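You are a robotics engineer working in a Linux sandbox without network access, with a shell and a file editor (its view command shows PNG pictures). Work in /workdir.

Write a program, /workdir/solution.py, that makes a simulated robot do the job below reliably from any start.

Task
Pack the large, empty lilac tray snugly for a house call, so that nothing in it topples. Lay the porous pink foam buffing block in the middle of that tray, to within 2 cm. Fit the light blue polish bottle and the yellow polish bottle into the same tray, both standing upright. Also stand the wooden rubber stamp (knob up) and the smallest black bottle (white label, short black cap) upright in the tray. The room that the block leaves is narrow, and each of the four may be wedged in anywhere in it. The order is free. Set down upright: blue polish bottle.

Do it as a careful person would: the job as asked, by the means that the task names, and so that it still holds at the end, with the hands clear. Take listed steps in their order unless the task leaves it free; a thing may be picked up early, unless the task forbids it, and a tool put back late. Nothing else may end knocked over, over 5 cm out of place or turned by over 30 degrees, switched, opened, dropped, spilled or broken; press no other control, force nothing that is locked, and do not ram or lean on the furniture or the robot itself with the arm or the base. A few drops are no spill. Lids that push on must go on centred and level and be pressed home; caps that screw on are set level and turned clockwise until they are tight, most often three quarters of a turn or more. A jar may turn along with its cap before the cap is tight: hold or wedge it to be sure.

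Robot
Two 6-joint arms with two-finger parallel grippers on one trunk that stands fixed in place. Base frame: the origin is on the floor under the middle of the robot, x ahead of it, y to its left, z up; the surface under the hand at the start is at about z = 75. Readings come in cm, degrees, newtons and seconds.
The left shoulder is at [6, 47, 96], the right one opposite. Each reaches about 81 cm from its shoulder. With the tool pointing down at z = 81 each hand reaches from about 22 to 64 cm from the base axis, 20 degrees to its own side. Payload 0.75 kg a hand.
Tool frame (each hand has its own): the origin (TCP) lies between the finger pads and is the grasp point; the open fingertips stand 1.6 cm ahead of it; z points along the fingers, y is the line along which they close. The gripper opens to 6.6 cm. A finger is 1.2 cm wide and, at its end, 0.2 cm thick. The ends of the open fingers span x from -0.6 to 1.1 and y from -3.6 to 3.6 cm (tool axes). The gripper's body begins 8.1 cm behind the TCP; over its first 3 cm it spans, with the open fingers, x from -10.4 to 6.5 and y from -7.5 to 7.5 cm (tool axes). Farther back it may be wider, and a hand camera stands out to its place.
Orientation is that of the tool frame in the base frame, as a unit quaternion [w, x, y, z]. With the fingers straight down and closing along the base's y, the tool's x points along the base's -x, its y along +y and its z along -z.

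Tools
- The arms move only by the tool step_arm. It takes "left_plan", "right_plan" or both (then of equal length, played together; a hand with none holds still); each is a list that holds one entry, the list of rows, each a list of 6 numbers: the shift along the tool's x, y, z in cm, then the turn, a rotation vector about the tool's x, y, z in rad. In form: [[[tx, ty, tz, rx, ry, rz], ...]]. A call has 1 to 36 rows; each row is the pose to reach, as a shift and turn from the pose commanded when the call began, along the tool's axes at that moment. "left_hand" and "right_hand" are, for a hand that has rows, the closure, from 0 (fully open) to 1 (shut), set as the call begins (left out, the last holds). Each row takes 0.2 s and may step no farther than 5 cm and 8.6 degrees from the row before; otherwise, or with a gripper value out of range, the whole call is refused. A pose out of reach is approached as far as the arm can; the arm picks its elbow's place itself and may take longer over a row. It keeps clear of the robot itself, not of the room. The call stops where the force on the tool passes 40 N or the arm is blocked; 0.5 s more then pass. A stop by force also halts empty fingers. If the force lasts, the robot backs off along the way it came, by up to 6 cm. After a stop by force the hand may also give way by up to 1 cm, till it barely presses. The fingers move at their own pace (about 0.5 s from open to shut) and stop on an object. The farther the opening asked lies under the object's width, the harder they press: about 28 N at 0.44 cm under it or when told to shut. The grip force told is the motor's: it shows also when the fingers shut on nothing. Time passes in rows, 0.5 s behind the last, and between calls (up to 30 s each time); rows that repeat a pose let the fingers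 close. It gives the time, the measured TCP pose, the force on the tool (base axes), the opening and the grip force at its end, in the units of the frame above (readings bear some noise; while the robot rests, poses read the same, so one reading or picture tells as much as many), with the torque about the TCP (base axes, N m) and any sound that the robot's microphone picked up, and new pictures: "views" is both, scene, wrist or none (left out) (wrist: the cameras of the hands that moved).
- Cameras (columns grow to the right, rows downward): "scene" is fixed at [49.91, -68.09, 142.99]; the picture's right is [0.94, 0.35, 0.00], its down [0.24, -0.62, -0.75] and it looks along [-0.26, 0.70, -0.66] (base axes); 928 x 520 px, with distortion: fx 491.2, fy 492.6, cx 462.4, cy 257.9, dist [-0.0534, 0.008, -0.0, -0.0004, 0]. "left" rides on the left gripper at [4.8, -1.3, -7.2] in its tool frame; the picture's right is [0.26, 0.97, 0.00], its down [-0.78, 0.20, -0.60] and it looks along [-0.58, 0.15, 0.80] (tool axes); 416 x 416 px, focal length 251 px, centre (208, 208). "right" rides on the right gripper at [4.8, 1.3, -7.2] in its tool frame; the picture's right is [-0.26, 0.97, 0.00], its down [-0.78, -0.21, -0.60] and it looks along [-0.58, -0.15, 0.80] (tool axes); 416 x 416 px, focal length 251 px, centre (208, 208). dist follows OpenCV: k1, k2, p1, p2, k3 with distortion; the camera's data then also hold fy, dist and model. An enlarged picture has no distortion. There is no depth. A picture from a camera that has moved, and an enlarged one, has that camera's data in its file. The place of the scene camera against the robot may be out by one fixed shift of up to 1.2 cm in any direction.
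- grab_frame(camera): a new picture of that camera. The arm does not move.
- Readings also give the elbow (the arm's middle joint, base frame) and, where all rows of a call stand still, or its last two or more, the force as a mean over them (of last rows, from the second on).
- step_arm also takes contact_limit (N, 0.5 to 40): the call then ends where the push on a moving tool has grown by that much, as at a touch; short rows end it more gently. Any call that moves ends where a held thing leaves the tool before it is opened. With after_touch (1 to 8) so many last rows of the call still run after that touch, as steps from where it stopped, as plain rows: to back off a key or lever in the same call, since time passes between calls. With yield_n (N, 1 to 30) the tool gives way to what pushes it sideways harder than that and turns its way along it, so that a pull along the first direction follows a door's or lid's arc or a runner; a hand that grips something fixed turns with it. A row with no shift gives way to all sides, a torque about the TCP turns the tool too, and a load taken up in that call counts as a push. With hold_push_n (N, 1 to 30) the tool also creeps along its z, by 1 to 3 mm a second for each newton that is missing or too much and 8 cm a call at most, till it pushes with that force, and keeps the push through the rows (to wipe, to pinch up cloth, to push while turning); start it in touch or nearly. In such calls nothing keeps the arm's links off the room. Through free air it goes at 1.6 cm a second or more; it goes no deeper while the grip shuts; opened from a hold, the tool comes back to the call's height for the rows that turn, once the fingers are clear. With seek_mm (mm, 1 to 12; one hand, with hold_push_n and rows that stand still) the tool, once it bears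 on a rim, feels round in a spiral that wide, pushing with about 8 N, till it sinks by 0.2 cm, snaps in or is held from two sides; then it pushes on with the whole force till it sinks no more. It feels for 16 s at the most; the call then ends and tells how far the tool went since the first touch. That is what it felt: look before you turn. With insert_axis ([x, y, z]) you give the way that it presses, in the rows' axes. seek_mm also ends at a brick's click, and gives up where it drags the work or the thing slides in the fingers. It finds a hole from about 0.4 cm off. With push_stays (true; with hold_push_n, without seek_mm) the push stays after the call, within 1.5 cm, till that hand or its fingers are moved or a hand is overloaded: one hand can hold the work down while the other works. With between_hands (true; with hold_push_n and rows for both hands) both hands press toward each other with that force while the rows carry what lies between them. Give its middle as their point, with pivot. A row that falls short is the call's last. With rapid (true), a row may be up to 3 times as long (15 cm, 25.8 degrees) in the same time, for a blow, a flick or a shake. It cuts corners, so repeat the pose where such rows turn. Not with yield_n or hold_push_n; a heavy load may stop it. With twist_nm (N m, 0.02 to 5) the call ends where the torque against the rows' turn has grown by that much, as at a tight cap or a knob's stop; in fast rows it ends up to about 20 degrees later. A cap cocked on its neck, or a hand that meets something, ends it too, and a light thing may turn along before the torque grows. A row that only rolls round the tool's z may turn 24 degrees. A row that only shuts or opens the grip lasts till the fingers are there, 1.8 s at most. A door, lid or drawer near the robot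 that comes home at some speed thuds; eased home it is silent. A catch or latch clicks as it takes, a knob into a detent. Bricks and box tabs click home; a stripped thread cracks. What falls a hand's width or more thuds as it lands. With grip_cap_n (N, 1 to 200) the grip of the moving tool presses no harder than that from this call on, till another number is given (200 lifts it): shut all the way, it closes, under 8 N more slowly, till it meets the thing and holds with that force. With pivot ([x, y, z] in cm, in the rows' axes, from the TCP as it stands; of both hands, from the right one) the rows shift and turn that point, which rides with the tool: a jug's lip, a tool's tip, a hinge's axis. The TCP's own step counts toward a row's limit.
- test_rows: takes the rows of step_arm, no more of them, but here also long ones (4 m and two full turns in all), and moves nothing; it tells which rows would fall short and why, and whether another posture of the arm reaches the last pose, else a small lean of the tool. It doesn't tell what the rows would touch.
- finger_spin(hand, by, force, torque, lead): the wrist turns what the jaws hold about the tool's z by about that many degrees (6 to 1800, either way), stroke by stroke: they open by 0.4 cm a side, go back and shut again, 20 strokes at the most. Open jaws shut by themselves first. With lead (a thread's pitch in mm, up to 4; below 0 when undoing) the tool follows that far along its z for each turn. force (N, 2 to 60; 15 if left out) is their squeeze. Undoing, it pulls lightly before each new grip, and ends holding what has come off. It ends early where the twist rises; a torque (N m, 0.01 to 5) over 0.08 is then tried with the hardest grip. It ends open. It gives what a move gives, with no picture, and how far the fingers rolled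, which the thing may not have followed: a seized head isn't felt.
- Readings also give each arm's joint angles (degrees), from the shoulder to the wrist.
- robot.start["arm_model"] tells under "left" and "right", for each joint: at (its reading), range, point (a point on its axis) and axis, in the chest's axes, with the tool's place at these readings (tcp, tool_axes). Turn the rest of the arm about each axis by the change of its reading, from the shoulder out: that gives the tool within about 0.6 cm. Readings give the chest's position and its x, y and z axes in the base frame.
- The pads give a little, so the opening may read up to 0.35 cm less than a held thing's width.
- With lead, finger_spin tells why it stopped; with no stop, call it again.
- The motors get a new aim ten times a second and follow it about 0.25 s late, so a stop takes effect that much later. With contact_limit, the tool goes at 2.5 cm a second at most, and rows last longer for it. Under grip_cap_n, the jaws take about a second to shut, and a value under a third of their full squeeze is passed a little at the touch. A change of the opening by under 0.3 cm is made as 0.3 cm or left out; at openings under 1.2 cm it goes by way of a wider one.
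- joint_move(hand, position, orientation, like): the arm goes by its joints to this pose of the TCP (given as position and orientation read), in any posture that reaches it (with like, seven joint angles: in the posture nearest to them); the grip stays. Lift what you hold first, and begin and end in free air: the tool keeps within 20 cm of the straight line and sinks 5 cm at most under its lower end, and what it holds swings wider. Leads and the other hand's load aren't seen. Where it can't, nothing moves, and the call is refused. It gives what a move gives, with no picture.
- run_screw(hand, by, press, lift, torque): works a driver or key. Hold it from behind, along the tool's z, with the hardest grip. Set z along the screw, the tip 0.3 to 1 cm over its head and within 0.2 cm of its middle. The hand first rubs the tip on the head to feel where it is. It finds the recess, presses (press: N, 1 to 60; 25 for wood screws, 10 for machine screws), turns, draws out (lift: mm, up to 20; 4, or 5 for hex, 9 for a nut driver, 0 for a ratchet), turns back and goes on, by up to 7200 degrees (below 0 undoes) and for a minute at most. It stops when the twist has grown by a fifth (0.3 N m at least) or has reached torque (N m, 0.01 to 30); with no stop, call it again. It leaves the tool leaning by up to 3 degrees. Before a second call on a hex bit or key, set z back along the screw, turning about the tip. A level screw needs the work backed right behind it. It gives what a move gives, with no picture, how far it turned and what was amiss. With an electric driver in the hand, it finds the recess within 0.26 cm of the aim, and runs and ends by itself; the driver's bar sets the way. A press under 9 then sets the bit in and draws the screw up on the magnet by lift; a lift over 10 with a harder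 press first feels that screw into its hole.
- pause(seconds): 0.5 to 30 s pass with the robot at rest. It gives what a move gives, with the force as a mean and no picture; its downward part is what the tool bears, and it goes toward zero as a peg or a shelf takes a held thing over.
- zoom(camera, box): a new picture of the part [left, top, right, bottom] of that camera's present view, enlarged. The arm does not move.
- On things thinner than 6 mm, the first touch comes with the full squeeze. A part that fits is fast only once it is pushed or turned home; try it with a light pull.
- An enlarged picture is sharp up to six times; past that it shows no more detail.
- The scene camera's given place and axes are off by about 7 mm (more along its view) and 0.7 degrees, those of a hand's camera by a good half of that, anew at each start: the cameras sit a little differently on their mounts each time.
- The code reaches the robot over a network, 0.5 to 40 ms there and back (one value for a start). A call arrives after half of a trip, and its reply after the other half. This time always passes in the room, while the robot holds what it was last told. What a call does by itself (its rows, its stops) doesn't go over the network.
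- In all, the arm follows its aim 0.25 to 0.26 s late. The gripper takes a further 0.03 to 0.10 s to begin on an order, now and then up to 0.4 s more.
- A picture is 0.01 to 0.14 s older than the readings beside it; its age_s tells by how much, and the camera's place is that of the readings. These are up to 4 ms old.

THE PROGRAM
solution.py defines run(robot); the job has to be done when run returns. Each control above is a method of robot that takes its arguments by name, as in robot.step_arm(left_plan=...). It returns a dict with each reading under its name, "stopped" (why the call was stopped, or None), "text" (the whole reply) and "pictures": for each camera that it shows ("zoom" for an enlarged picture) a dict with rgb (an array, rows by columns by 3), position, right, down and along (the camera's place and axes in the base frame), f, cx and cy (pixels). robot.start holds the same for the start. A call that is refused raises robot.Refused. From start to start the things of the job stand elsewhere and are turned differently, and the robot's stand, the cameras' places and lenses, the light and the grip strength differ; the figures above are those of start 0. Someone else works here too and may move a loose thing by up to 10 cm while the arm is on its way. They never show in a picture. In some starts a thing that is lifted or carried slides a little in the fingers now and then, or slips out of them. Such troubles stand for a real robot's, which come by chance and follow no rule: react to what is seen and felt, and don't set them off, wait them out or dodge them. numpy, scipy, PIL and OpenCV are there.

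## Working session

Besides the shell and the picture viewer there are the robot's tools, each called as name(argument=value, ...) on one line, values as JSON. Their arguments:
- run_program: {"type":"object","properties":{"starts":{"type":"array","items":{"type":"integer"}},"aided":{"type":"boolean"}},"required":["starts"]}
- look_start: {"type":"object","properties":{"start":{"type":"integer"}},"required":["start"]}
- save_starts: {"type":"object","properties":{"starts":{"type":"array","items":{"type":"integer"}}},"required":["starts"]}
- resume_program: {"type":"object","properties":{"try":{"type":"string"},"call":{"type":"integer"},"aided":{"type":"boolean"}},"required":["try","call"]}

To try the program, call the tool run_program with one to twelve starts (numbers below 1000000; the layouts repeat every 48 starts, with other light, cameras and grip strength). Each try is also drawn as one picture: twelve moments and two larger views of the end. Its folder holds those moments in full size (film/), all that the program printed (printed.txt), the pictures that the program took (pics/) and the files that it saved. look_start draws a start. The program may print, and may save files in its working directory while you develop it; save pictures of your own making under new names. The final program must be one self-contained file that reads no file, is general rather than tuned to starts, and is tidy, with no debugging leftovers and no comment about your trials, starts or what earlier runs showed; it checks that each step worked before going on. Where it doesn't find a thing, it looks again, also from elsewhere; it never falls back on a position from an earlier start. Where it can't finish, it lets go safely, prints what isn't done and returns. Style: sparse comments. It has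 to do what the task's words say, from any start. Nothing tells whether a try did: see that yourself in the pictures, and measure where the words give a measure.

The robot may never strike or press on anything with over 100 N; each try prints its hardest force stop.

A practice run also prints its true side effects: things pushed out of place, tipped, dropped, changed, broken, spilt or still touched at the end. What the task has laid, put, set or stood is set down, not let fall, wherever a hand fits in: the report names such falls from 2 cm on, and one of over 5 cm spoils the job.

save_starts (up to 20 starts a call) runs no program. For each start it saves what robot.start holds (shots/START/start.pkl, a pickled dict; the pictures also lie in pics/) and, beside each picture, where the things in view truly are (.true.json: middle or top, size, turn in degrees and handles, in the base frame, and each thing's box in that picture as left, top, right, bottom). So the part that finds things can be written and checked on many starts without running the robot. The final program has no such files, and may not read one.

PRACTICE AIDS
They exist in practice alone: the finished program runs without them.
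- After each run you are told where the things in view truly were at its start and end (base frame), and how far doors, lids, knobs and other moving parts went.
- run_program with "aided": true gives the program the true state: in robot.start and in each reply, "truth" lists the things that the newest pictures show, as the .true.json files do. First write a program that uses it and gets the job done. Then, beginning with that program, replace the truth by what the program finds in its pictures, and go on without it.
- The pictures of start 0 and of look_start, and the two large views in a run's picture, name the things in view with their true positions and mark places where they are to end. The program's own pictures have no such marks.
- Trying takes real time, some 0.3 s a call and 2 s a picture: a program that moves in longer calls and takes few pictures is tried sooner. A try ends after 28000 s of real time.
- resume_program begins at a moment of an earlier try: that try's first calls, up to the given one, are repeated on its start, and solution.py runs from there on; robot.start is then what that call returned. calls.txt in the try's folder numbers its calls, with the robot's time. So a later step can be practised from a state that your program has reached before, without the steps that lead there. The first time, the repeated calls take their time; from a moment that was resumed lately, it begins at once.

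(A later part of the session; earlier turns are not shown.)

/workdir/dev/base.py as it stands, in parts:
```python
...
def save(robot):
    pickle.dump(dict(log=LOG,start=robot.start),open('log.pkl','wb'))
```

run_program(starts=[32,33,34,35,36,37,38,39,40,41,42,43])

```text
start 32: the program ran to its end; ended at 324 s after 186 calls; force stops 0; side effects: none; picture: runs/032_start32/film.png
truly, at the start (base frame, cm): buffing block middle [32.5, -24.8, 76.2], turned 0.0 degrees; swab tray top [33.2, 6.0, 75.4], turned -109.0 degrees; primer bottle middle [37.0, 22.0, 77.4], turned -90.0 degrees; rubber stamp middle [42.6, -41.9, 78.3], turned -104.0 degrees; sky polish bottle middle [45.0, 13.0, 77.4], turned -90.0 degrees; lemon polish bottle middle [45.0, -23.0, 77.4], turned -90.0 degrees; primer brush cap middle [37.0, 22.0, 78.7], turned -90.0 degrees; sky brush cap middle [45.0, 13.0, 78.9], turned -90.0 degrees; swab tray middle [33.2, 6.0, 75.9], turned -109.0 degrees; lemon brush cap middle [45.0, -23.0, 78.9], turned -90.0 degrees; practice nail middle [55.5, -26.5, 78.6], turned 0.0 degrees; gold nail stand middle [55.5, -26.5, 76.8], turned 0.0 degrees; practice nail middle [56.1, -31.7, 78.6], turned 0.0 degrees; practice nail middle [55.5, -36.9, 78.6], turned 0.0 degrees; silver nail stand middle [56.1, -31.7, 76.8], turned 0.0 degrees; pink nail stand middle [55.5, -36.9, 76.8], turned 0.0 degrees
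truly, at the end (base frame, cm): buffing block middle [34.1, 5.7, 76.6], turned 83.0 degrees; swab tray top [33.2, 6.0, 75.4], turned -109.0 degrees; primer bottle middle [37.3, 8.3, 77.8], turned -137.0 degrees; rubber stamp middle [31.7, 10.2, 78.7], turned -110.0 degrees; sky polish bottle middle [31.2, 6.8, 77.8], turned -106.0 degrees; lemon polish bottle middle [30.6, 3.6, 77.8], turned -34.0 degrees; practice nail middle [55.5, -36.9, 78.6], turned 0.0 degrees; practice nail middle [56.1, -42.1, 78.6], turned 0.0 degrees; practice nail middle [56.1, -31.7, 78.6], turned 0.0 degrees; pink nail stand middle [55.5, -36.9, 76.8], turned 0.0 degrees; primer brush cap middle [37.3, 8.3, 79.1], turned -137.0 degrees; practice nail middle [55.5, -26.5, 78.6], turned 0.0 degrees; black nail stand middle [56.1, -42.1, 76.8], turned 0.0 degrees; sky brush cap middle [31.2, 6.8, 79.3], turned -106.0 degrees; silver nail stand middle [56.1, -31.7, 76.8], turned 0.0 degrees; gold nail stand middle [55.5, -26.5, 76.8], turned 0.0 degrees
truly, parts that move: rhinestone box lid turns from 0 (shut) to 115 (open) degrees: -0 at the start, -0 to -0 on the way, -0 at the end
All five things are in the tray.

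start 33: the program ran to its end; ended at 383 s after 217 calls; force stops 0; side effects: none; picture: runs/032_start33/film.png
truly, at the start (base frame, cm): buffing block middle [29.2, -2.6, 76.2], turned 0.0 degrees; swab tray top [46.1, 0.0, 75.4], turned -147.0 degrees; primer bottle middle [37.0, 32.0, 77.4], turned -90.0 degrees; rubber stamp middle [39.6, -33.6, 78.3], turned -146.0 degrees; sky polish bottle middle [45.0, 23.0, 77.4], turned -90.0 degrees; lemon polish bottle middle [45.0, -13.0, 77.4], turned -90.0 degrees; lemon brush cap middle [45.0, -13.0, 78.9], turned -90.0 degrees; sky brush cap middle [45.0, 23.0, 78.9], turned -90.0 degrees; primer brush cap middle [37.0, 32.0, 78.7], turned -90.0 degrees; swab tray middle [46.1, 0.0, 75.9], turned -147.0 degrees; practice nail middle [55.5, -16.5, 78.6], turned 0.0 degrees; practice nail middle [56.1, -21.7, 78.6], turned 0.0 degrees; gold nail stand middle [55.5, -16.5, 76.8], turned 0.0 degrees; practice nail middle [55.5, -26.9, 78.6], turned 0.0 degrees; silver nail stand middle [56.1, -21.7, 76.8], turned 0.0 degrees; pink nail stand middle [55.5, -26.9, 76.8], turned 0.0 degrees
truly, at the end (base frame, cm): buffing block middle [45.8, 1.0, 76.6], turned 44.0 degrees; swab tray top [46.2, 0.1, 75.4], turned -147.0 degrees; primer bottle middle [41.6, 0.2, 77.8], turned -149.0 degrees; rubber stamp middle [44.9, -4.1, 78.7], turned -146.0 degrees; sky polish bottle middle [47.4, -1.7, 77.8], turned -162.0 degrees; lemon polish bottle middle [50.1, 0.5, 77.8], turned -73.0 degrees; ninety second button middle [57.0, 44.0, 85.0], slid to -0.0 (shut 0.0, open 0.2); sixty second button middle [57.0, 48.0, 85.0], slid to -0.0 (shut 0.0, open 0.2); thirty second button middle [57.0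, 52.0, 85.0], slid to -0.0 (shut 0.0, open 0.2); practice nail middle [56.1, -32.1, 78.6], turned 0.0 degrees; practice nail middle [55.5, -26.9, 78.6], turned 0.0 degrees; emery board middle [53.8, -49.5, 75.2], turned -88.0 degrees; black nail stand middle [56.1, -32.1, 76.8], turned 0.0 degrees; pink nail stand middle [55.5, -26.9, 76.8], turned 0.0 degrees; practice nail middle [56.1, -21.7, 78.6], turned 0.0 degrees; gel curing lamp middle [62.5, 48.0, 80.0], turned -90.0 degrees
truly, parts that move: ninety second button slides from 0 (shut) to 2 (open) mm: -0 at the start, -0 to -0 on the way, -0 at the end; sixty second button slides from 0 (shut) to 2 (open) mm: -0 at the start, -0 to -0 on the way, -0 at the end; thirty second button slides from 0 (shut) to 2 (open) mm: -0 at the start, -0 to -0 on the way, -0 at the end; rhinestone box lid turns from 0 (shut) to 115 (open) degrees: -0 at the start, -0 to -0 on the way, -0 at the end
All five things are in the tray.

start 34: the program ran to its end; ended at 377 s after 242 calls; force stops 0; side effects: none; picture: runs/032_start34/film.png
truly, at the start (base frame, cm): buffing block middle [26.6, -19.7, 76.2], turned 0.0 degrees; swab tray top [42.1, -7.4, 75.4], turned -53.0 degrees; primer bottle middle [32.0, 27.0, 77.4], turned -90.0 degrees; rubber stamp middle [28.0, -32.5, 78.3], turned -68.0 degrees; sky polish bottle middle [40.0, 18.0, 77.4], turned -90.0 degrees; lemon polish bottle middle [40.0, -18.0, 77.4], turned -90.0 degrees; lemon brush cap middle [40.0, -18.0, 78.9], turned -90.0 degrees; practice nail middle [50.5, -21.5, 78.6], turned 0.0 degrees; practice nail middle [51.1, -26.7, 78.6], turned 0.0 degrees; swab tray middle [42.1, -7.4, 75.9], turned -53.0 degrees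; gold nail stand middle [50.5, -21.5, 76.8], turned 0.0 degrees; practice nail middle [50.5, -31.9, 78.6], turned 0.0 degrees; silver nail stand middle [51.1, -26.7, 76.8], turned 0.0 degrees; pink nail stand middle [50.5, -31.9, 76.8], turned 0.0 degrees; sky brush cap middle [40.0, 18.0, 78.9], turned -90.0 degrees; practice nail middle [51.1, -37.1, 78.6], turned 0.0 degrees
truly, at the end (base frame, cm): buffing block middle [43.0, -6.6, 76.6], turned -64.0 degrees; swab tray top [42.3, -7.3, 75.4], turned -52.0 degrees; primer bottle middle [47.0, -8.3, 77.8], turned -124.0 degrees; rubber stamp middle [42.2, -11.6, 78.7], turned 36.0 degrees; sky polish bottle middle [40.9, -8.6, 77.8], turned -113.0 degrees; lemon polish bottle middle [39.0, -5.7, 77.8], turned -38.0 degrees; ninety second button middle [52.0, 39.0, 85.0], slid to -0.0 (shut 0.0, open 0.2); sixty second button middle [52.0, 43.0, 85.0], slid to -0.0 (shut 0.0, open 0.2); thirty second button middle [52.0, 47.0, 85.0], slid to -0.0 (shut 0.0, open 0.2); practice nail middle [51.1, -37.1, 78.6], turned 0.0 degrees; practice nail middle [50.5, -31.9, 78.6], turned 0.0 degrees; black nail stand middle [51.1, -37.1, 76.8], turned 0.0 degrees; practice nail middle [51.1, -26.7, 78.6], turned 0.0 degrees; pink nail stand middle [50.5, -31.9, 76.8], turned 0.0 degrees; gel curing lamp middle [57.5, 43.0, 80.0], turned -90.0 degrees; emery board middle [48.8, -54.5, 75.2], turned -88.0 degrees
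truly, parts that move: ninety second button slides from 0 (shut) to 2 (open) mm: -0 at the start, -0 to -0 on the way, -0 at the end; sixty second button slides from 0 (shut) to 2 (open) mm: -0 at the start, -0 to -0 on the way, -0 at the end; thirty second button slides from 0 (shut) to 2 (open) mm: -0 at the start, -0 to -0 on the way, -0 at the end
All five things are in the tray.

start 35: the program ran to its end; ended at 323 s after 199 calls; force stops 0; side effects: none; picture: runs/032_start35/film.png
truly, at the start (base frame, cm): buffing block middle [24.5, -27.2, 76.2], turned 0.0 degrees; swab tray top [28.0, -4.2, 75.4], turned -42.0 degrees; primer bottle middle [32.0, 22.0, 77.4], turned -90.0 degrees; rubber stamp middle [42.1, -34.8, 78.3], turned 139.0 degrees; sky polish bottle middle [40.0, 13.0, 77.4], turned -90.0 degrees; lemon polish bottle middle [40.0, -23.0, 77.4], turned -90.0 degrees; sky brush cap middle [40.0, 13.0, 78.9], turned -90.0 degrees; swab tray middle [28.0, -4.2, 75.9], turned -42.0 degrees; primer brush cap middle [32.0, 22.0, 78.7], turned -90.0 degrees; lemon brush cap middle [40.0, -23.0, 78.9], turned -90.0 degrees; practice nail middle [51.1, -31.7, 78.6], turned 0.0 degrees; practice nail middle [50.5, -36.9, 78.6], turned 0.0 degrees; practice nail middle [50.5, -26.5, 78.6], turned 0.0 degrees; practice nail middle [51.1, -42.1, 78.6], turned 0.0 degrees; silver nail stand middle [51.1, -31.7, 76.8], turned 0.0 degrees; pink nail stand middle [50.5, -36.9, 76.8], turned 0.0 degrees
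truly, at the end (base frame, cm): buffing block middle [29.0, -3.1, 76.6], turned -54.0 degrees; swab tray top [28.1, -4.0, 75.4], turned -42.0 degrees; primer bottle middle [33.0, -4.5, 77.8], turned -86.0 degrees; rubber stamp middle [29.1, -8.3, 78.7], turned -131.0 degrees; sky polish bottle middle [27.0, -5.9, 77.8], turned -127.0 degrees; lemon polish bottle middle [24.7, -3.1, 77.8], turned -30.0 degrees; practice nail middle [50.5, -36.9, 78.6], turned 0.0 degrees; practice nail middle [51.1, -42.1, 78.6], turned 0.0 degrees; practice nail middle [51.1, -31.7, 78.6], turned 0.0 degrees; pink nail stand middle [50.5, -36.9, 76.8], turned 0.0 degrees; practice nail middle [50.5, -26.5, 78.6], turned 0.0 degrees; black nail stand middle [51.1, -42.1, 76.8], turned 0.0 degrees; silver nail stand middle [51.1, -31.7, 76.8], turned 0.0 degrees; gold nail stand middle [50.5, -26.5, 76.8], turned 0.0 degrees; emery board middle [48.8, -59.5, 75.2], turned -88.0 degrees; sky brush cap middle [27.0, -5.9, 79.3], turned -127.0 degrees
truly, parts that move: ninety second button slides from 0 (shut) to 2 (open) mm: -0 at the start, -0 to -0 on the way, -0 at the end; rhinestone box lid turns from 0 (shut) to 115 (open) degrees: -0 at the start, -0 to -0 on the way, -0 at the end
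Trying again: the right arm was stopped: stopped in row 9 (right hand): the held thing left the tool; the commanded pose is now the measured one
All five things are in the tray.

start 36: the program ran to its end; ended at 336 s after 198 calls; force stops 0; side effects: none; picture: runs/032_start36/film.png
truly, at the start (base frame, cm): buffing block middle [43.6, -7.4, 76.2], turned 0.0 degrees; swab tray top [33.6, 2.8, 75.4], turned 48.0 degrees; primer bottle middle [37.0, 27.0, 77.4], turned -90.0 degrees; rubber stamp middle [32.2, -16.0, 78.3], turned 142.0 degrees; sky polish bottle middle [45.0, 18.0, 77.4], turned -90.0 degrees; lemon polish bottle middle [45.0, -18.0, 77.4], turned -90.0 degrees; lemon brush cap middle [45.0, -18.0, 78.9], turned -90.0 degrees; sky brush cap middle [45.0, 18.0, 78.9], turned -90.0 degrees; primer brush cap middle [37.0, 27.0, 78.7], turned -90.0 degrees; swab tray middle [33.6, 2.8, 75.9], turned 48.0 degrees; practice nail middle [55.5, -21.5, 78.6], turned 0.0 degrees; gold nail stand middle [55.5, -21.5, 76.8], turned 0.0 degrees; practice nail middle [56.1, -26.7, 78.6], turned 0.0 degrees; silver nail stand middle [56.1, -26.7, 76.8], turned 0.0 degrees; ninety second button middle [57.0, 39.0, 85.0], slid to -0.0 (shut 0.0, open 0.2); quilted arm rest middle [65.8, 3.4, 77.2]
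truly, at the end (base frame, cm): buffing block middle [34.7, 2.4, 76.6], turned 60.0 degrees; swab tray top [33.7, 2.9, 75.4], turned 48.0 degrees; primer bottle middle [38.5, 3.7, 77.8], turned -118.0 degrees; rubber stamp middle [34.0, 7.3, 78.7], turned 48.0 degrees; sky polish bottle middle [32.2, 4.5, 77.8], turned -121.0 degrees; lemon polish bottle middle [30.4, 1.9, 77.8], turned -40.0 degrees; ninety second button middle [57.0, 39.0, 85.0], slid to -0.0 (shut 0.0, open 0.2); sixty second button middle [57.0, 43.0, 85.0], slid to -0.0 (shut 0.0, open 0.2); thirty second button middle [57.0, 47.0, 85.0], slid to -0.0 (shut 0.0, open 0.2); practice nail middle [56.1, -37.1, 78.6], turned 0.0 degrees; practice nail middle [55.5, -31.9, 78.6], turned 0.0 degrees; black nail stand middle [56.1, -37.1, 76.8], turned 0.0 degrees; practice nail middle [56.1, -26.7, 78.6], turned 0.0 degrees; pink nail stand middle [55.5, -31.9, 76.8], turned 0.0 degrees; practice nail middle [55.5, -21.5, 78.6], turned 0.0 degrees; emery board middle [53.8, -54.5, 75.2], turned -88.0 degrees
truly, parts that move: ninety second button slides from 0 (shut) to 2 (open) mm: -0 at the start, -0 to -0 on the way, -0 at the end; sixty second button slides from 0 (shut) to 2 (open) mm: -0 at the start, -0 to -0 on the way, -0 at the end; thirty second button slides from 0 (shut) to 2 (open) mm: -0 at the start, -0 to -0 on the way, -0 at the end
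All five things are in the tray.

start 37: the program ran to its end; ended at 418 s after 257 calls; force stops 0; side effects: none; picture: runs/032_start37/film.png
truly, at the start (base frame, cm): buffing block middle [28.1, 1.7, 76.2], turned 0.0 degrees; swab tray top [29.5, 12.0, 75.4], turned -122.0 degrees; primer bottle middle [27.0, 32.0, 77.4], turned -90.0 degrees; rubber stamp middle [38.2, -24.3, 78.3], turned -100.0 degrees; sky polish bottle middle [35.0, 23.0, 77.4], turned -90.0 degrees; lemon polish bottle middle [35.0, -13.0, 77.4], turned -90.0 degrees; sky brush cap middle [35.0, 23.0, 78.9], turned -90.0 degrees; lemon brush cap middle [35.0, -13.0, 78.9], turned -90.0 degrees; ninety second button middle [47.0, 44.0, 85.0], slid to -0.0 (shut 0.0, open 0.2); primer brush cap middle [27.0, 32.0, 78.7], turned -90.0 degrees; sixty second button middle [47.0, 48.0, 85.0], slid to -0.0 (shut 0.0, open 0.2); swab tray middle [29.5, 12.0, 75.9], turned -122.0 degrees; thirty second button middle [47.0, 52.0, 85.0], slid to -0.0 (shut 0.0, open 0.2); practice nail middle [45.5, -16.5, 78.6], turned 0.0 degrees; gel curing lamp middle [52.5, 48.0, 80.0], turned -90.0 degrees; gold nail stand middle [45.5, -16.5, 76.8], turned 0.0 degrees
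truly, at the end (base frame, cm): buffing block middle [30.4, 11.2, 76.6], turned -111.0 degrees; swab tray top [29.6, 12.0, 75.4], turned -122.0 degrees; primer bottle middle [34.1, 13.5, 77.8], turned -164.0 degrees; rubber stamp middle [29.6, 16.1, 78.7], turned -123.0 degrees; sky polish bottle middle [27.8, 13.4, 77.8], turned -105.0 degrees; lemon polish bottle middle [26.5, 10.5, 77.8], turned -14.0 degrees; ninety second button middle [47.0, 44.0, 85.0], slid to -0.0 (shut 0.0, open 0.2); sixty second button middle [47.0, 48.0, 85.0], slid to -0.0 (shut 0.0, open 0.2); thirty second button middle [47.0, 52.0, 85.0], slid to -0.0 (shut 0.0, open 0.2); practice nail middle [46.1, -32.1, 78.6], turned 0.0 degrees; practice nail middle [45.5, -26.9, 78.6], turned 0.0 degrees; black nail stand middle [46.1, -32.1, 76.8], turned 0.0 degrees; emery board middle [43.8, -49.5, 75.2], turned -88.0 degrees; gel curing lamp middle [52.5, 48.0, 80.0], turned -90.0 degrees; sky brush cap middle [27.8, 13.4, 79.3], turned -105.0 degrees; primer brush cap middle [34.1, 13.5, 79.1], turned -164.0 degrees
truly, parts that move: ninety second button slides from 0 (shut) to 2 (open) mm: -0 at the start, -0 to -0 on the way, -0 at the end; sixty second button slides from 0 (shut) to 2 (open) mm: -0 at the start, -0 to -0 on the way, -0 at the end; thirty second button slides from 0 (shut) to 2 (open) mm: -0 at the start, -0 to -0 on the way, -0 at the end; rhinestone box lid turns from 0 (shut) to 115 (open) degrees: -0 at the start, -0 to -0 on the way, -0 at the end
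Trying again: the tray is not where it was
All five things are in the tray.

start 38: the program ran to its end; ended at 378 s after 235 calls; force stops 1, the hardest at 40 N; side effects: none; picture: runs/032_start38/film.png
truly, at the start (base frame, cm): buffing block middle [36.7, -12.9, 76.2], turned 0.0 degrees; swab tray top [26.7, -1.4, 75.4], turned -137.0 degrees; primer bottle middle [32.0, 27.0, 77.4], turned -90.0 degrees; rubber stamp middle [29.8, -32.4, 78.3], turned 83.0 degrees; sky polish bottle middle [40.0, 18.0, 77.4], turned -90.0 degrees; lemon polish bottle middle [40.0, -18.0, 77.4], turned -90.0 degrees; sky brush cap middle [40.0, 18.0, 78.9], turned -90.0 degrees; lemon brush cap middle [40.0, -18.0, 78.9], turned -90.0 degrees; primer brush cap middle [32.0, 27.0, 78.7], turned -90.0 degrees; swab tray middle [26.7, -1.4, 75.9], turned -137.0 degrees; practice nail middle [50.5, -21.5, 78.6], turned 0.0 degrees; practice nail middle [51.1, -26.7, 78.6], turned 0.0 degrees; gold nail stand middle [50.5, -21.5, 76.8], turned 0.0 degrees; practice nail middle [50.5, -31.9, 78.6], turned 0.0 degrees; quilted arm rest middle [60.8, 3.4, 77.2]; silver nail stand middle [51.1, -26.7, 76.8], turned 0.0 degrees
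truly, at the end (base frame, cm): buffing block middle [27.4, -2.0, 76.6], turned 31.0 degrees; swab tray top [26.7, -1.4, 75.4], turned -137.0 degrees; primer bottle middle [26.1, -5.8, 77.8], turned -131.0 degrees; rubber stamp middle [22.2, -1.8, 78.7], turned 44.0 degrees; sky polish bottle middle [25.2, -0.1, 77.8], turned -125.0 degrees; lemon polish bottle middle [27.9, 2.3, 77.8], turned -109.0 degrees; practice nail middle [51.1, -37.1, 78.6], turned 0.0 degrees; practice nail middle [50.5, -31.9, 78.6], turned 0.0 degrees; black nail stand middle [51.1, -37.1, 76.8], turned 0.0 degrees; practice nail middle [51.1, -26.7, 78.6], turned 0.0 degrees; pink nail stand middle [50.5, -31.9, 76.8], turned 0.0 degrees; gel curing lamp middle [57.5, 43.0, 80.0], turned -90.0 degrees; emery board middle [48.8, -54.5, 75.2], turned -88.0 degrees; practice nail middle [50.5, -21.5, 78.6], turned 0.0 degrees; silver nail stand middle [51.1, -26.7, 76.8], turned 0.0 degrees; gold nail stand middle [50.5, -21.5, 76.8], turned 0.0 degrees
truly, parts that move: ninety second button slides from 0 (shut) to 2 (open) mm: -0 at the start, -0 to -0 on the way, -0 at the end; sixty second button slides from 0 (shut) to 2 (open) mm: -0 at the start, -0 to -0 on the way, -0 at the end; thirty second button slides from 0 (shut) to 2 (open) mm: -0 at the start, -0 to -0 on the way, -0 at the end
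Trying again: the black bottle has met something on its way down
Trying again: the left arm was stopped: stopped in row 7 (left hand): the force on the tool passed its limit at 40 N (the readings are from after the stop); the commanded pose is now the measured one
All five things are in the tray.

start 39: the program ran to its end; ended at 346 s after 218 calls; force stops 0; side effects: none; picture: runs/032_start39/film.png
truly, at the start (base frame, cm): buffing block middle [32.3, -11.9, 76.2], turned 0.0 degrees; swab tray top [41.9, 1.1, 75.4], turned 144.0 degrees; primer bottle middle [32.0, 32.0, 77.4], turned -90.0 degrees; rubber stamp middle [39.8, -22.9, 78.3], turned 127.0 degrees; sky polish bottle middle [40.0, 23.0, 77.4], turned -90.0 degrees; lemon polish bottle middle [40.0, -13.0, 77.4], turned -90.0 degrees; sky brush cap middle [40.0, 23.0, 78.9], turned -90.0 degrees; lemon brush cap middle [40.0, -13.0, 78.9], turned -90.0 degrees; primer brush cap middle [32.0, 32.0, 78.7], turned -90.0 degrees; swab tray middle [41.9, 1.1, 75.9], turned 144.0 degrees; practice nail middle [50.5, -16.5, 78.6], turned 0.0 degrees; practice nail middle [51.1, -21.7, 78.6], turned 0.0 degrees; gold nail stand middle [50.5, -16.5, 76.8], turned 0.0 degrees; ninety second button middle [52.0, 44.0, 85.0], slid to -0.0 (shut 0.0, open 0.2); practice nail middle [50.5, -26.9, 78.6], turned 0.0 degrees; silver nail stand middle [51.1, -21.7, 76.8], turned 0.0 degrees
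truly, at the end (base frame, cm): buffing block middle [42.6, 1.8, 76.6], turned 155.0 degrees; swab tray top [41.9, 1.1, 75.4], turned 143.0 degrees; primer bottle middle [40.5, 5.5, 77.8], turned -146.0 degrees; rubber stamp middle [37.5, 1.0, 78.7], turned 144.0 degrees; sky polish bottle middle [40.5, -0.7, 77.8], turned -146.0 degrees; lemon polish bottle middle [43.7, -2.2, 77.8], turned -3.0 degrees; ninety second button middle [52.0, 44.0, 85.0], slid to -0.0 (shut 0.0, open 0.2); sixty second button middle [52.0, 48.0, 85.0], slid to -0.0 (shut 0.0, open 0.2); thirty second button middle [52.0, 52.0, 85.0], slid to -0.0 (shut 0.0, open 0.2); practice nail middle [51.1, -32.1, 78.6], turned 0.0 degrees; practice nail middle [50.5, -26.9, 78.6], turned 0.0 degrees; emery board middle [48.8, -49.5, 75.2], turned -88.0 degrees; black nail stand middle [51.1, -32.1, 76.8], turned 0.0 degrees; pink nail stand middle [50.5, -26.9, 76.8], turned 0.0 degrees; gel curing lamp middle [57.5, 48.0, 80.0], turned -90.0 degrees; practice nail middle [51.1, -21.7, 78.6], turned 0.0 degrees
truly, parts that move: ninety second button slides from 0 (shut) to 2 (open) mm: -0 at the start, -0 to -0 on the way, -0 at the end; sixty second button slides from 0 (shut) to 2 (open) mm: -0 at the start, -0 to -0 on the way, -0 at the end; thirty second button slides from 0 (shut) to 2 (open) mm: -0 at the start, -0 to -0 on the way, -0 at the end; rhinestone box lid turns from 0 (shut) to 115 (open) degrees: -0 at the start, -0 to -0 on the way, -0 at the end
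All five things are in the tray.

start 40: the program ran to its end; ended at 300 s after 187 calls; force stops 0; side effects: none; picture: runs/032_start40/film.png
truly, at the start (base frame, cm): buffing block middle [35.7, -12.5, 76.2], turned 0.0 degrees; swab tray top [29.8, 4.9, 75.4], turned 120.0 degrees; primer bottle middle [32.0, 22.0, 77.4], turned -90.0 degrees; rubber stamp middle [30.5, -24.5, 78.3], turned 96.0 degrees; sky polish bottle middle [40.0, 13.0, 77.4], turned -90.0 degrees; lemon polish bottle middle [40.0, -23.0, 77.4], turned -90.0 degrees; sky brush cap middle [40.0, 13.0, 78.9], turned -90.0 degrees; primer brush cap middle [32.0, 22.0, 78.7], turned -90.0 degrees; swab tray middle [29.8, 4.9, 75.9], turned 120.0 degrees; ninety second button middle [52.0, 34.0, 85.0], slid to -0.0 (shut 0.0, open 0.2); lemon brush cap middle [40.0, -23.0, 78.9], turned -90.0 degrees; sixty second button middle [52.0, 38.0, 85.0], slid to -0.0 (shut 0.0, open 0.2); thirty second button middle [52.0, 42.0, 85.0], slid to -0.0 (shut 0.0, open 0.2); quilted arm rest middle [60.8, -1.6, 77.2]; practice nail middle [50.5, -26.5, 78.6], turned 0.0 degrees; gel curing lamp middle [57.5, 38.0, 80.0], turned -90.0 degrees
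truly, at the end (base frame, cm): buffing block middle [30.9, 5.3, 76.6], turned 132.0 degrees; swab tray top [29.8, 4.9, 75.4], turned 120.0 degrees; primer bottle middle [30.5, 9.6, 77.8], turned -106.0 degrees; rubber stamp middle [26.0, 6.5, 78.7], turned -149.0 degrees; sky polish bottle middle [27.8, 3.8, 77.8], turned -105.0 degrees; lemon polish bottle middle [30.1, 1.3, 77.8], turned -32.0 degrees; sixty second button middle [52.0, 38.0, 85.0], slid to -0.0 (shut 0.0, open 0.2); thirty second button middle [52.0, 42.0, 85.0], slid to -0.0 (shut 0.0, open 0.2); ninety second button middle [52.0, 34.0, 85.0], slid to -0.0 (shut 0.0, open 0.2); practice nail middle [50.5, -36.9, 78.6], turned 0.0 degrees; practice nail middle [51.1, -42.1, 78.6], turned 0.0 degrees; practice nail middle [51.1, -31.7, 78.6], turned 0.0 degrees; pink nail stand middle [50.5, -36.9, 76.8], turned 0.0 degrees; black nail stand middle [51.1, -42.1, 76.8], turned 0.0 degrees; practice nail middle [50.5, -26.5, 78.6], turned 0.0 degrees; silver nail stand middle [51.1, -31.7, 76.8], turned 0.0 degrees
truly, parts that move: ninety second button slides from 0 (shut) to 2 (open) mm: -0 at the start, -0 to -0 on the way, -0 at the end; sixty second button slides from 0 (shut) to 2 (open) mm: -0 at the start, -0 to -0 on the way, -0 at the end; thirty second button slides from 0 (shut) to 2 (open) mm: -0 at the start, -0 to -0 on the way, -0 at the end
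All five things are in the tray.

start 41: the program ran to its end; ended at 396 s after 224 calls; force stops 0; side effects: none; picture: runs/032_start41/film.png
truly, at the start (base frame, cm): buffing block middle [39.5, -14.5, 76.2], turned 0.0 degrees; swab tray top [43.4, 3.1, 75.4], turned 49.0 degrees; primer bottle middle [37.0, 22.0, 77.4], turned -90.0 degrees; rubber stamp middle [46.5, -28.2, 78.3], turned 2.0 degrees; sky polish bottle middle [45.0, 13.0, 77.4], turned -90.0 degrees; lemon polish bottle middle [45.0, -23.0, 77.4], turned -90.0 degrees; lemon brush cap middle [45.0, -23.0, 78.9], turned -90.0 degrees; practice nail middle [55.5, -26.5, 78.6], turned 0.0 degrees; practice nail middle [56.1, -31.7, 78.6], turned 0.0 degrees; primer brush cap middle [37.0, 22.0, 78.7], turned -90.0 degrees; gold nail stand middle [55.5, -26.5, 76.8], turned 0.0 degrees; practice nail middle [55.5, -36.9, 78.6], turned 0.0 degrees; sky brush cap middle [45.0, 13.0, 78.9], turned -90.0 degrees; silver nail stand middle [56.1, -31.7, 76.8], turned 0.0 degrees; swab tray middle [43.4, 3.1, 75.9], turned 49.0 degrees; pink nail stand middle [55.5, -36.9, 76.8], turned 0.0 degrees
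truly, at the end (base frame, cm): buffing block middle [44.4, 2.6, 76.6], turned 37.0 degrees; swab tray top [43.5, 3.2, 75.4], turned 49.0 degrees; primer bottle middle [43.3, -1.7, 77.8], turned -114.0 degrees; rubber stamp middle [39.1, 2.2, 78.7], turned 55.0 degrees; sky polish bottle middle [41.7, 4.2, 77.8], turned -101.0 degrees; lemon polish bottle middle [44.4, 6.6, 77.8], turned -128.0 degrees; practice nail middle [55.5, -36.9, 78.6], turned 0.0 degrees; practice nail middle [56.1, -42.1, 78.6], turned 0.0 degrees; practice nail middle [56.1, -31.7, 78.6], turned 0.0 degrees; pink nail stand middle [55.5, -36.9, 76.8], turned 0.0 degrees; practice nail middle [55.5, -26.5, 78.6], turned 0.0 degrees; black nail stand middle [56.1, -42.1, 76.8], turned 0.0 degrees; silver nail stand middle [56.1, -31.7, 76.8], turned 0.0 degrees; gold nail stand middle [55.5, -26.5, 76.8], turned 0.0 degrees; emery board middle [53.8, -59.5, 75.2], turned -88.0 degrees; lemon brush cap middle [44.4, 6.6, 79.3], turned -128.0 degrees
truly, parts that move: sixty second button slides from 0 (shut) to 2 (open) mm: -0 at the start, -0 to -0 on the way, -0 at the end; ninety second button slides from 0 (shut) to 2 (open) mm: -0 at the start, -0 to -0 on the way, -0 at the end; rhinestone box lid turns from 0 (shut) to 115 (open) degrees: -0 at the start, -0 to -0 on the way, -0 at the end; thirty second button slides from 0 (shut) to 2 (open) mm: -0 at the start, -0 to -0 on the way, -0 at the end
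Trying again: the buffing block is no longer under the hand
All five things are in the tray.

start 42: the program ran to its end; ended at 421 s after 270 calls; force stops 0; side effects: none; picture: runs/032_start42/film.png
truly, at the start (base frame, cm): buffing block middle [31.6, -18.8, 76.2], turned 0.0 degrees; swab tray top [32.9, 9.9, 75.4], turned 177.0 degrees; primer bottle middle [32.0, 27.0, 77.4], turned -90.0 degrees; rubber stamp middle [25.0, -37.5, 78.3], turned 98.0 degrees; sky polish bottle middle [40.0, 18.0, 77.4], turned -90.0 degrees; lemon polish bottle middle [40.0, -18.0, 77.4], turned -90.0 degrees; sky brush cap middle [40.0, 18.0, 78.9], turned -90.0 degrees; primer brush cap middle [32.0, 27.0, 78.7], turned -90.0 degrees; swab tray middle [32.9, 9.9, 75.9], turned 177.0 degrees; lemon brush cap middle [40.0, -18.0, 78.9], turned -90.0 degrees; ninety second button middle [52.0, 39.0, 85.0], slid to -0.0 (shut 0.0, open 0.2); quilted arm rest middle [60.8, 3.4, 77.2]; practice nail middle [50.5, -21.5, 78.6], turned 0.0 degrees; sixty second button middle [52.0, 43.0, 85.0], slid to -0.0 (shut 0.0, open 0.2); gold nail stand middle [50.5, -21.5, 76.8], turned 0.0 degrees; practice nail middle [51.1, -26.7, 78.6], turned 0.0 degrees
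truly, at the end (base frame, cm): buffing block middle [33.0, 8.6, 76.6], turned 166.0 degrees; swab tray top [33.0, 9.8, 75.4], turned 178.0 degrees; primer bottle middle [29.1, 7.0, 77.8], turned -92.0 degrees; rubber stamp middle [29.7, 12.5, 78.7], turned 88.0 degrees; sky polish bottle middle [32.9, 12.0, 77.8], turned -91.0 degrees; lemon polish bottle middle [36.4, 11.2, 77.8], turned -1.0 degrees; ninety second button middle [52.0, 39.0, 85.0], slid to -0.0 (shut 0.0, open 0.2); sixty second button middle [52.0, 43.0, 85.0], slid to -0.0 (shut 0.0, open 0.2); thirty second button middle [52.0, 47.0, 85.0], slid to -0.0 (shut 0.0, open 0.2); practice nail middle [51.1, -37.1, 78.6], turned 0.0 degrees; practice nail middle [50.5, -31.9, 78.6], turned 0.0 degrees; black nail stand middle [51.1, -37.1, 76.8], turned 0.0 degrees; sky brush cap middle [32.9, 12.0, 79.3], turned -91.0 degrees; practice nail middle [51.1, -26.7, 78.6], turned 0.0 degrees; pink nail stand middle [50.5, -31.9, 76.8], turned 0.0 degrees; lemon brush cap middle [36.4, 11.2, 79.3], turned -1.0 degrees
truly, parts that move: ninety second button slides from 0 (shut) to 2 (open) mm: -0 at the start, -0 to -0 on the way, -0 at the end; sixty second button slides from 0 (shut) to 2 (open) mm: -0 at the start, -0 to -0 on the way, -0 at the end; thirty second button slides from 0 (shut) to 2 (open) mm: -0 at the start, -0 to -0 on the way, -0 at the end
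Trying again: the buffing block is no longer under the hand
All five things are in the tray.

start 43: the program ran to its end; ended at 348 s after 211 calls; force stops 0; side effects: none; picture: runs/032_start43/film.png
truly, at the start (base frame, cm): buffing block middle [30.3, -21.8, 76.2], turned 0.0 degrees; swab tray top [43.0, -1.0, 75.4], turned 9.0 degrees; primer bottle middle [32.0, 27.0, 77.4], turned -90.0 degrees; rubber stamp middle [41.4, -28.7, 78.3], turned -1.0 degrees; sky polish bottle middle [40.0, 18.0, 77.4], turned -90.0 degrees; lemon polish bottle middle [40.0, -18.0, 77.4], turned -90.0 degrees; sky brush cap middle [40.0, 18.0, 78.9], turned -90.0 degrees; primer brush cap middle [32.0, 27.0, 78.7], turned -90.0 degrees; swab tray middle [43.0, -1.0, 75.9], turned 9.0 degrees; lemon brush cap middle [40.0, -18.0, 78.9], turned -90.0 degrees; quilted arm rest middle [60.8, 3.4, 77.2]; practice nail middle [50.5, -21.5, 78.6], turned 0.0 degrees; gel curing lamp middle [57.5, 43.0, 80.0], turned -90.0 degrees; practice nail middle [51.1, -26.7, 78.6], turned 0.0 degrees; gold nail stand middle [50.5, -21.5, 76.8], turned 0.0 degrees; gel jar lid middle [75.4, 13.4, 78.9], turned -90.0 degrees
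truly, at the end (base frame, cm): buffing block middle [43.1, 0.3, 76.6], turned 21.0 degrees; swab tray top [43.1, -0.9, 75.4], turned 10.0 degrees; primer bottle middle [38.9, 1.1, 77.8], turned -155.0 degrees; rubber stamp middle [40.1, -4.0, 78.7], turned 6.0 degrees; sky polish bottle middle [43.2, -3.2, 77.8], turned -81.0 degrees; lemon polish bottle middle [46.5, -2.1, 77.8], turned -64.0 degrees; practice nail middle [51.1, -37.1, 78.6], turned 0.0 degrees; practice nail middle [50.5, -31.9, 78.6], turned 0.0 degrees; black nail stand middle [51.1, -37.1, 76.8], turned 0.0 degrees; practice nail middle [51.1, -26.7, 78.6], turned 0.0 degrees; pink nail stand middle [50.5, -31.9, 76.8], turned 0.0 degrees; emery board middle [48.8, -54.5, 75.2], turned -88.0 degrees; practice nail middle [50.5, -21.5, 78.6], turned 0.0 degrees; silver nail stand middle [51.1, -26.7, 76.8], turned 0.0 degrees; gold nail stand middle [50.5, -21.5, 76.8], turned 0.0 degrees; rhinestone box lid middle [60.4, -36.5, 77.2], turned to -0.0 degrees (shut 0.0, open 115.0)
truly, parts that move: rhinestone box lid turns from 0 (shut) to 115 (open) degrees: -0 at the start, -0 to -0 on the way, -0 at the end; ninety second button slides from 0 (shut) to 2 (open) mm: -0 at the start, -0 to -0 on the way, -0 at the end; sixty second button slides from 0 (shut) to 2 (open) mm: -0 at the start, -0 to -0 on the way, -0 at the end; thirty second button slides from 0 (shut) to 2 (open) mm: -0 at the start, -0 to -0 on the way, -0 at the end
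All five things are in the tray.
```

```bash
cd /workdir; md5sum solution.py; ls runs/032_start38 runs/032_start38/film; cat > /tmp/chk.py <<'E'
import numpy as np
R={32:((33.2,6.0,-109),(34.1,5.7),(37.3,8.3),(31.7,10.2),(31.2,6.8),(30.6,3.6)),
33:((46.2,.1,-147),(45.8,1.0),(41.6,.2),(44.9,-4.1),(47.4,-1.7),(50.1,.5)),
34:((42.3,-7.3,-52),(43.0,-6.6),(47.0,-8.3),(42.2,-11.6),(40.9,-8.6),(39.0,-5.7)),
35:((28.1,-4.0,-42),(29.0,-3.1),(33.0,-4.5),(29.1,-8.3),(27.0,-5.9),(24.7,-3.1)),
36:((33.7,2.9,48),(34.7,2.4),(38.5,3.7),(34.0,7.3),(32.2,4.5),(30.4,1.9)),
37:((29.6,12.0,-122),(30.4,11.2),(34.1,13.5),(29.6,16.1),(27.8,13.4),(26.5,10.5)),
38:((26.7,-1.4,-137),(27.4,-2.0),(26.1,-5.8),(22.2,-1.8),(25.2,-.1),(27.9,2.3)),
39:((41.9,1.1,143),(42.6,1.8),(40.5,5.5),(37.5,1.0),(40.5,-.7),(43.7,-2.2)),
40:((29.8,4.9,120),(30.9,5.3),(30.5,9.6),(26.0,6.5),(27.8,3.8),(30.1,1.3)),
41:((43.5,3.2,49),(44.4,2.6),(43.3,-1.7),(39.1,2.2),(41.7,4.2),(44.4,6.6)),
42:((33.0,9.8,178),(33.0,8.6),(29.1,7.0),(29.7,12.5),(32.9,12.0),(36.4,11.2)),
43:((43.1,-.9,10),(43.1,.3),(38.9,1.1),(40.1,-4.0),(43.2,-3.2),(46.5,-2.1))}
for s,(t,b,*o) in R.items():
    a=np.radians(t[2]);M=np.array([[np.cos(a),-np.sin(a)],[np.sin(a),np.cos(a)]])
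    L=(np.array(o)-t[:2])@M
    print(s,'block off %.2f'%np.hypot(*(np.array(b)-t[:2])),'wall gaps',((np.array([5.2,4.2])-abs(L)).min(1)-[1,1.14,1.5,1.5]).round(2))
E
python /tmp/chk.py; cat runs/032_start38/calls.txt | sed -n 1,3p | cut -c1-250
```

```text
d10b04f104e35c4d243a9cce322e05dd  solution.py
runs/032_start38:
calls.txt
film
film.png
pics
printed.txt
solution.py

runs/032_start38/film:
00_0s.png
01_28s.png
02_68s.png
03_87s.png
04_106s.png
05_128s.png
06_163s.png
07_195s.png
08_230s.png
09_276s.png
10_328s.png
11_378s.png
32 block off 0.95 wall gaps [0.07 0.27 0.55 0.58]
33 block off 0.98 wall gaps [0.4  0.25 0.54 0.21]
34 block off 0.99 wall gaps [0.11 0.33 0.8  0.41]
35 block off 1.27 wall gaps [0.22 0.44 0.55 0.57]
36 block off 1.12 wall gaps [0.17 0.34 0.51 0.75]
37 block off 1.13 wall gaps [0.18 0.58 0.43 0.79]
38 block off 0.92 wall gaps [0.39 0.28 0.73 0.3 ]
39 block off 0.99 wall gaps [0.43 0.33 0.42 0.28]
40 block off 1.17 wall gaps [0.24 0.57 0.42 0.43]
41 block off 1.08 wall gaps [0.14 0.4  0.69 0.54]
42 block off 1.20 wall gaps [0.27 0.48 0.5  0.35]
43 block off 1.20 wall gaps [0.41 0.53 0.42 0.56]
1 1.3 s step_arm
2 1.3 s grab_frame
3 4.2 s step_arm
```

View /workdir/runs/032_start38/film.png

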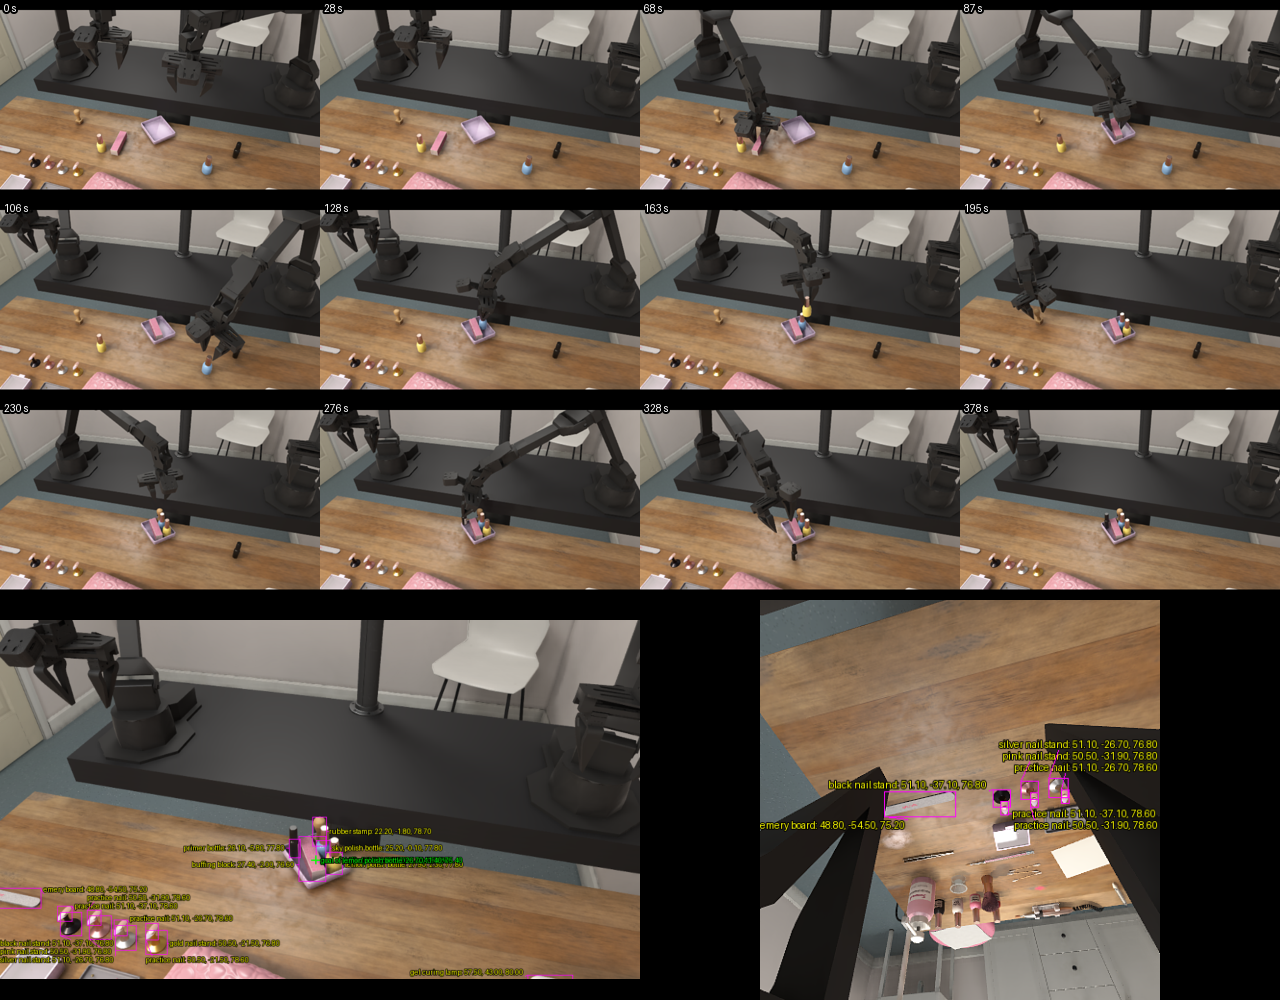

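```bash
cd /workdir; for s in 35 37 38 41 42; do echo == $s; cat runs/032_start$s/printed.txt | cut -c1-200; grep -v -E "^[0-9]+ [0-9.]+ s (step_arm|grab_frame)$" runs/032_start$s/calls.txt | cut -c1-200; ls runs/032_start$s/pics | grep -c png; done; ls runs/032_start38/pics | grep png | tail -45 | tr '\n' ' '
python - <<'E'
from PIL import Image,ImageDraw
import glob
W=Image.new('RGB',(4*360,3*360))
for i,s in enumerate(range(32,44)):
    p=sorted(glob.glob(f'runs/032_start{s}/pics/*.png'))[-1]
    im=Image.open(p).convert('RGB').resize((360,360));ImageDraw.Draw(im).text((4,4),f'{s} {p.split("/")[-1]}',fill='yellow');W.paste(im,(i%4*360,i//4*360))
W.save('/tmp/ends.png')
E
```

```text
== 35
Trying again: the right arm was stopped: stopped in row 9 (right hand): the held thing left the tool; the commanded pose is now the measured one
All five things are in the tray.
83
== 37
Trying again: the tray is not where it was
All five things are in the tray.
108
== 38
Trying again: the black bottle has met something on its way down
Trying again: the left arm was stopped: stopped in row 7 (left hand): the force on the tool passed its limit at 40 N (the readings are from after the stop); the commanded pose is now the measured one
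All five things are in the tray.
99
== 41
Trying again: the buffing block is no longer under the hand
All five things are in the tray.
92
== 42
Trying again: the buffing block is no longer under the hand
All five things are in the tray.
109
149_right.png 151_right.png 153_right.png 155_right.png 158_right.png 160_right.png 162_right.png 164_right.png 170_right.png 173_left.png 178_left.png 180_left.png 182_left.png 184_left.png 187_left.png 189_left.png 191_left.png 193_left.png 195_left.png 197_left.png 200_left.png 202_left.png 204_left.png 207_left.png 209_left.png 213_left.png 216_left.png 218_left.png 220_left.png 226_left.png 231_right.png 234_right.png 238_right.png 240_right.png 242_right.png 244_right.png 247_right.png 249_right.png 251_right.png 253_right.png 255_right.png 257_right.png 259_right.png 265_right.png 267_right.png 
```

View /tmp/ends.png

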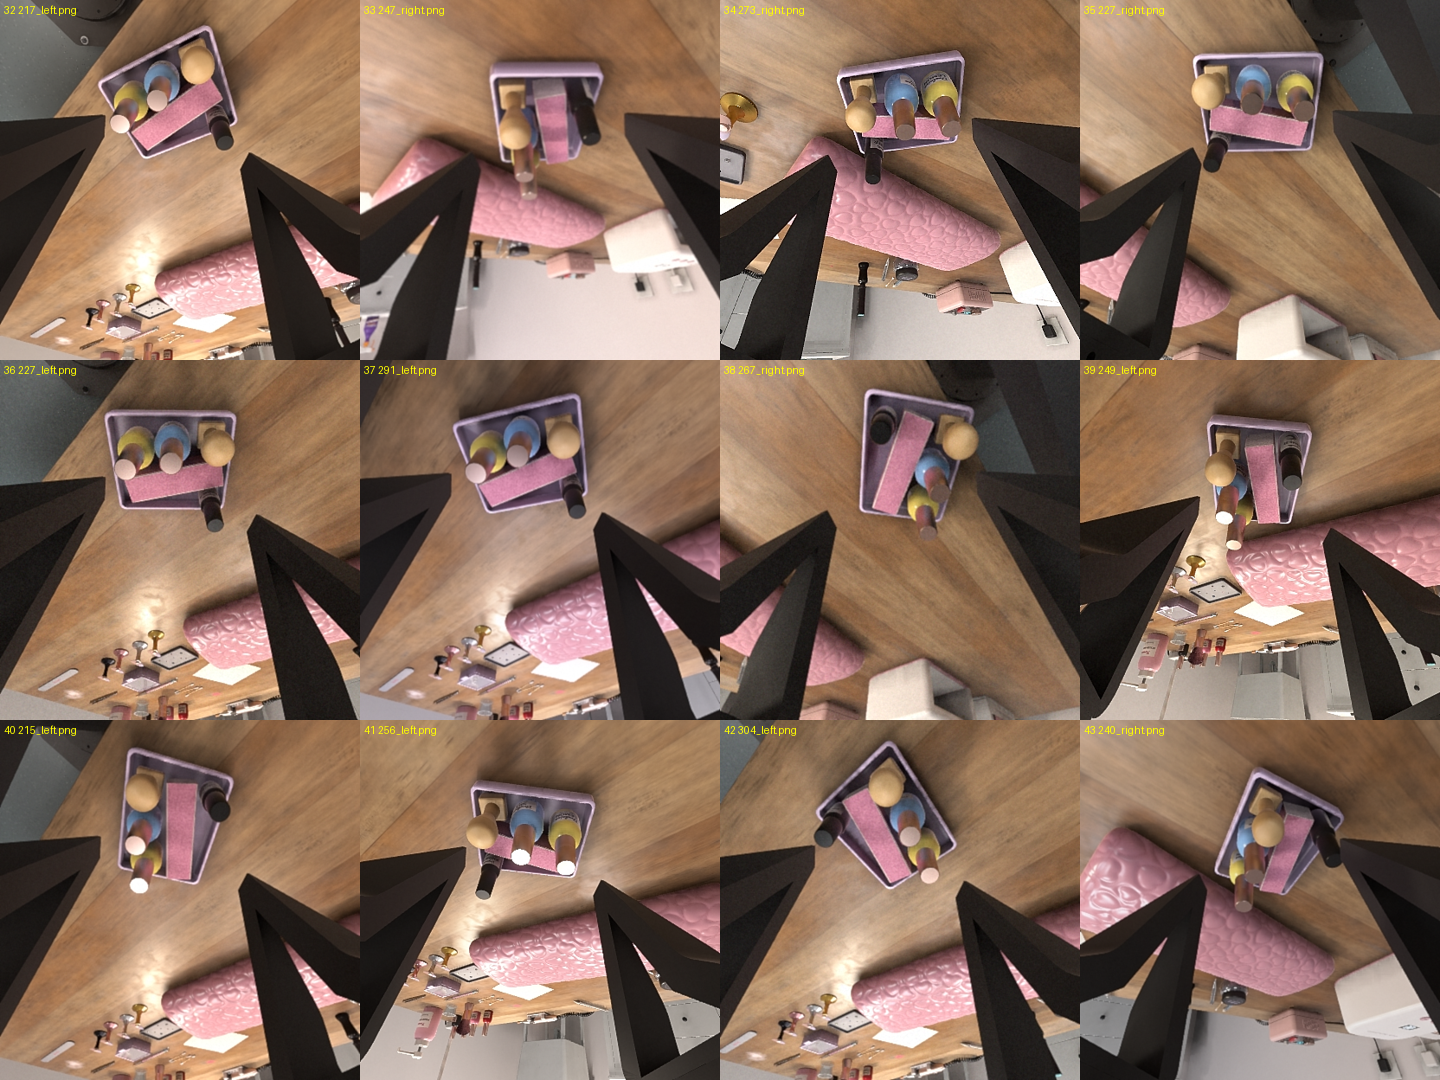

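```bash
cd /workdir; cat > /tmp/mont.py <<'E'
import sys,glob
from PIL import Image,ImageDraw
run,a,b=sys.argv[1],int(sys.argv[2]),int(sys.argv[3]);S=int(sys.argv[5]) if len(sys.argv)>5 else 280
P=[p for p in sorted(glob.glob(f'runs/{run}/pics/*.png')) if a<=int(p.split('/')[-1][:3])<=b]
n=5;W=Image.new('RGB',(n*S,-(-len(P)//n)*S))
for i,p in enumerate(P):
    im=Image.open(p).convert('RGB').resize((S,S));ImageDraw.Draw(im).text((4,4),p.split("/")[-1],fill='yellow');W.paste(im,(i%n*S,i//n*S))
W.save(sys.argv[4])
E
python /tmp/mont.py 032_start38 187 231 /tmp/m38.png; python /tmp/mont.py 032_start41 8 50 /tmp/m41.png 240; python /tmp/mont.py 032_start42 8 50 /tmp/m42.png 240
```

```text
(no output)
```

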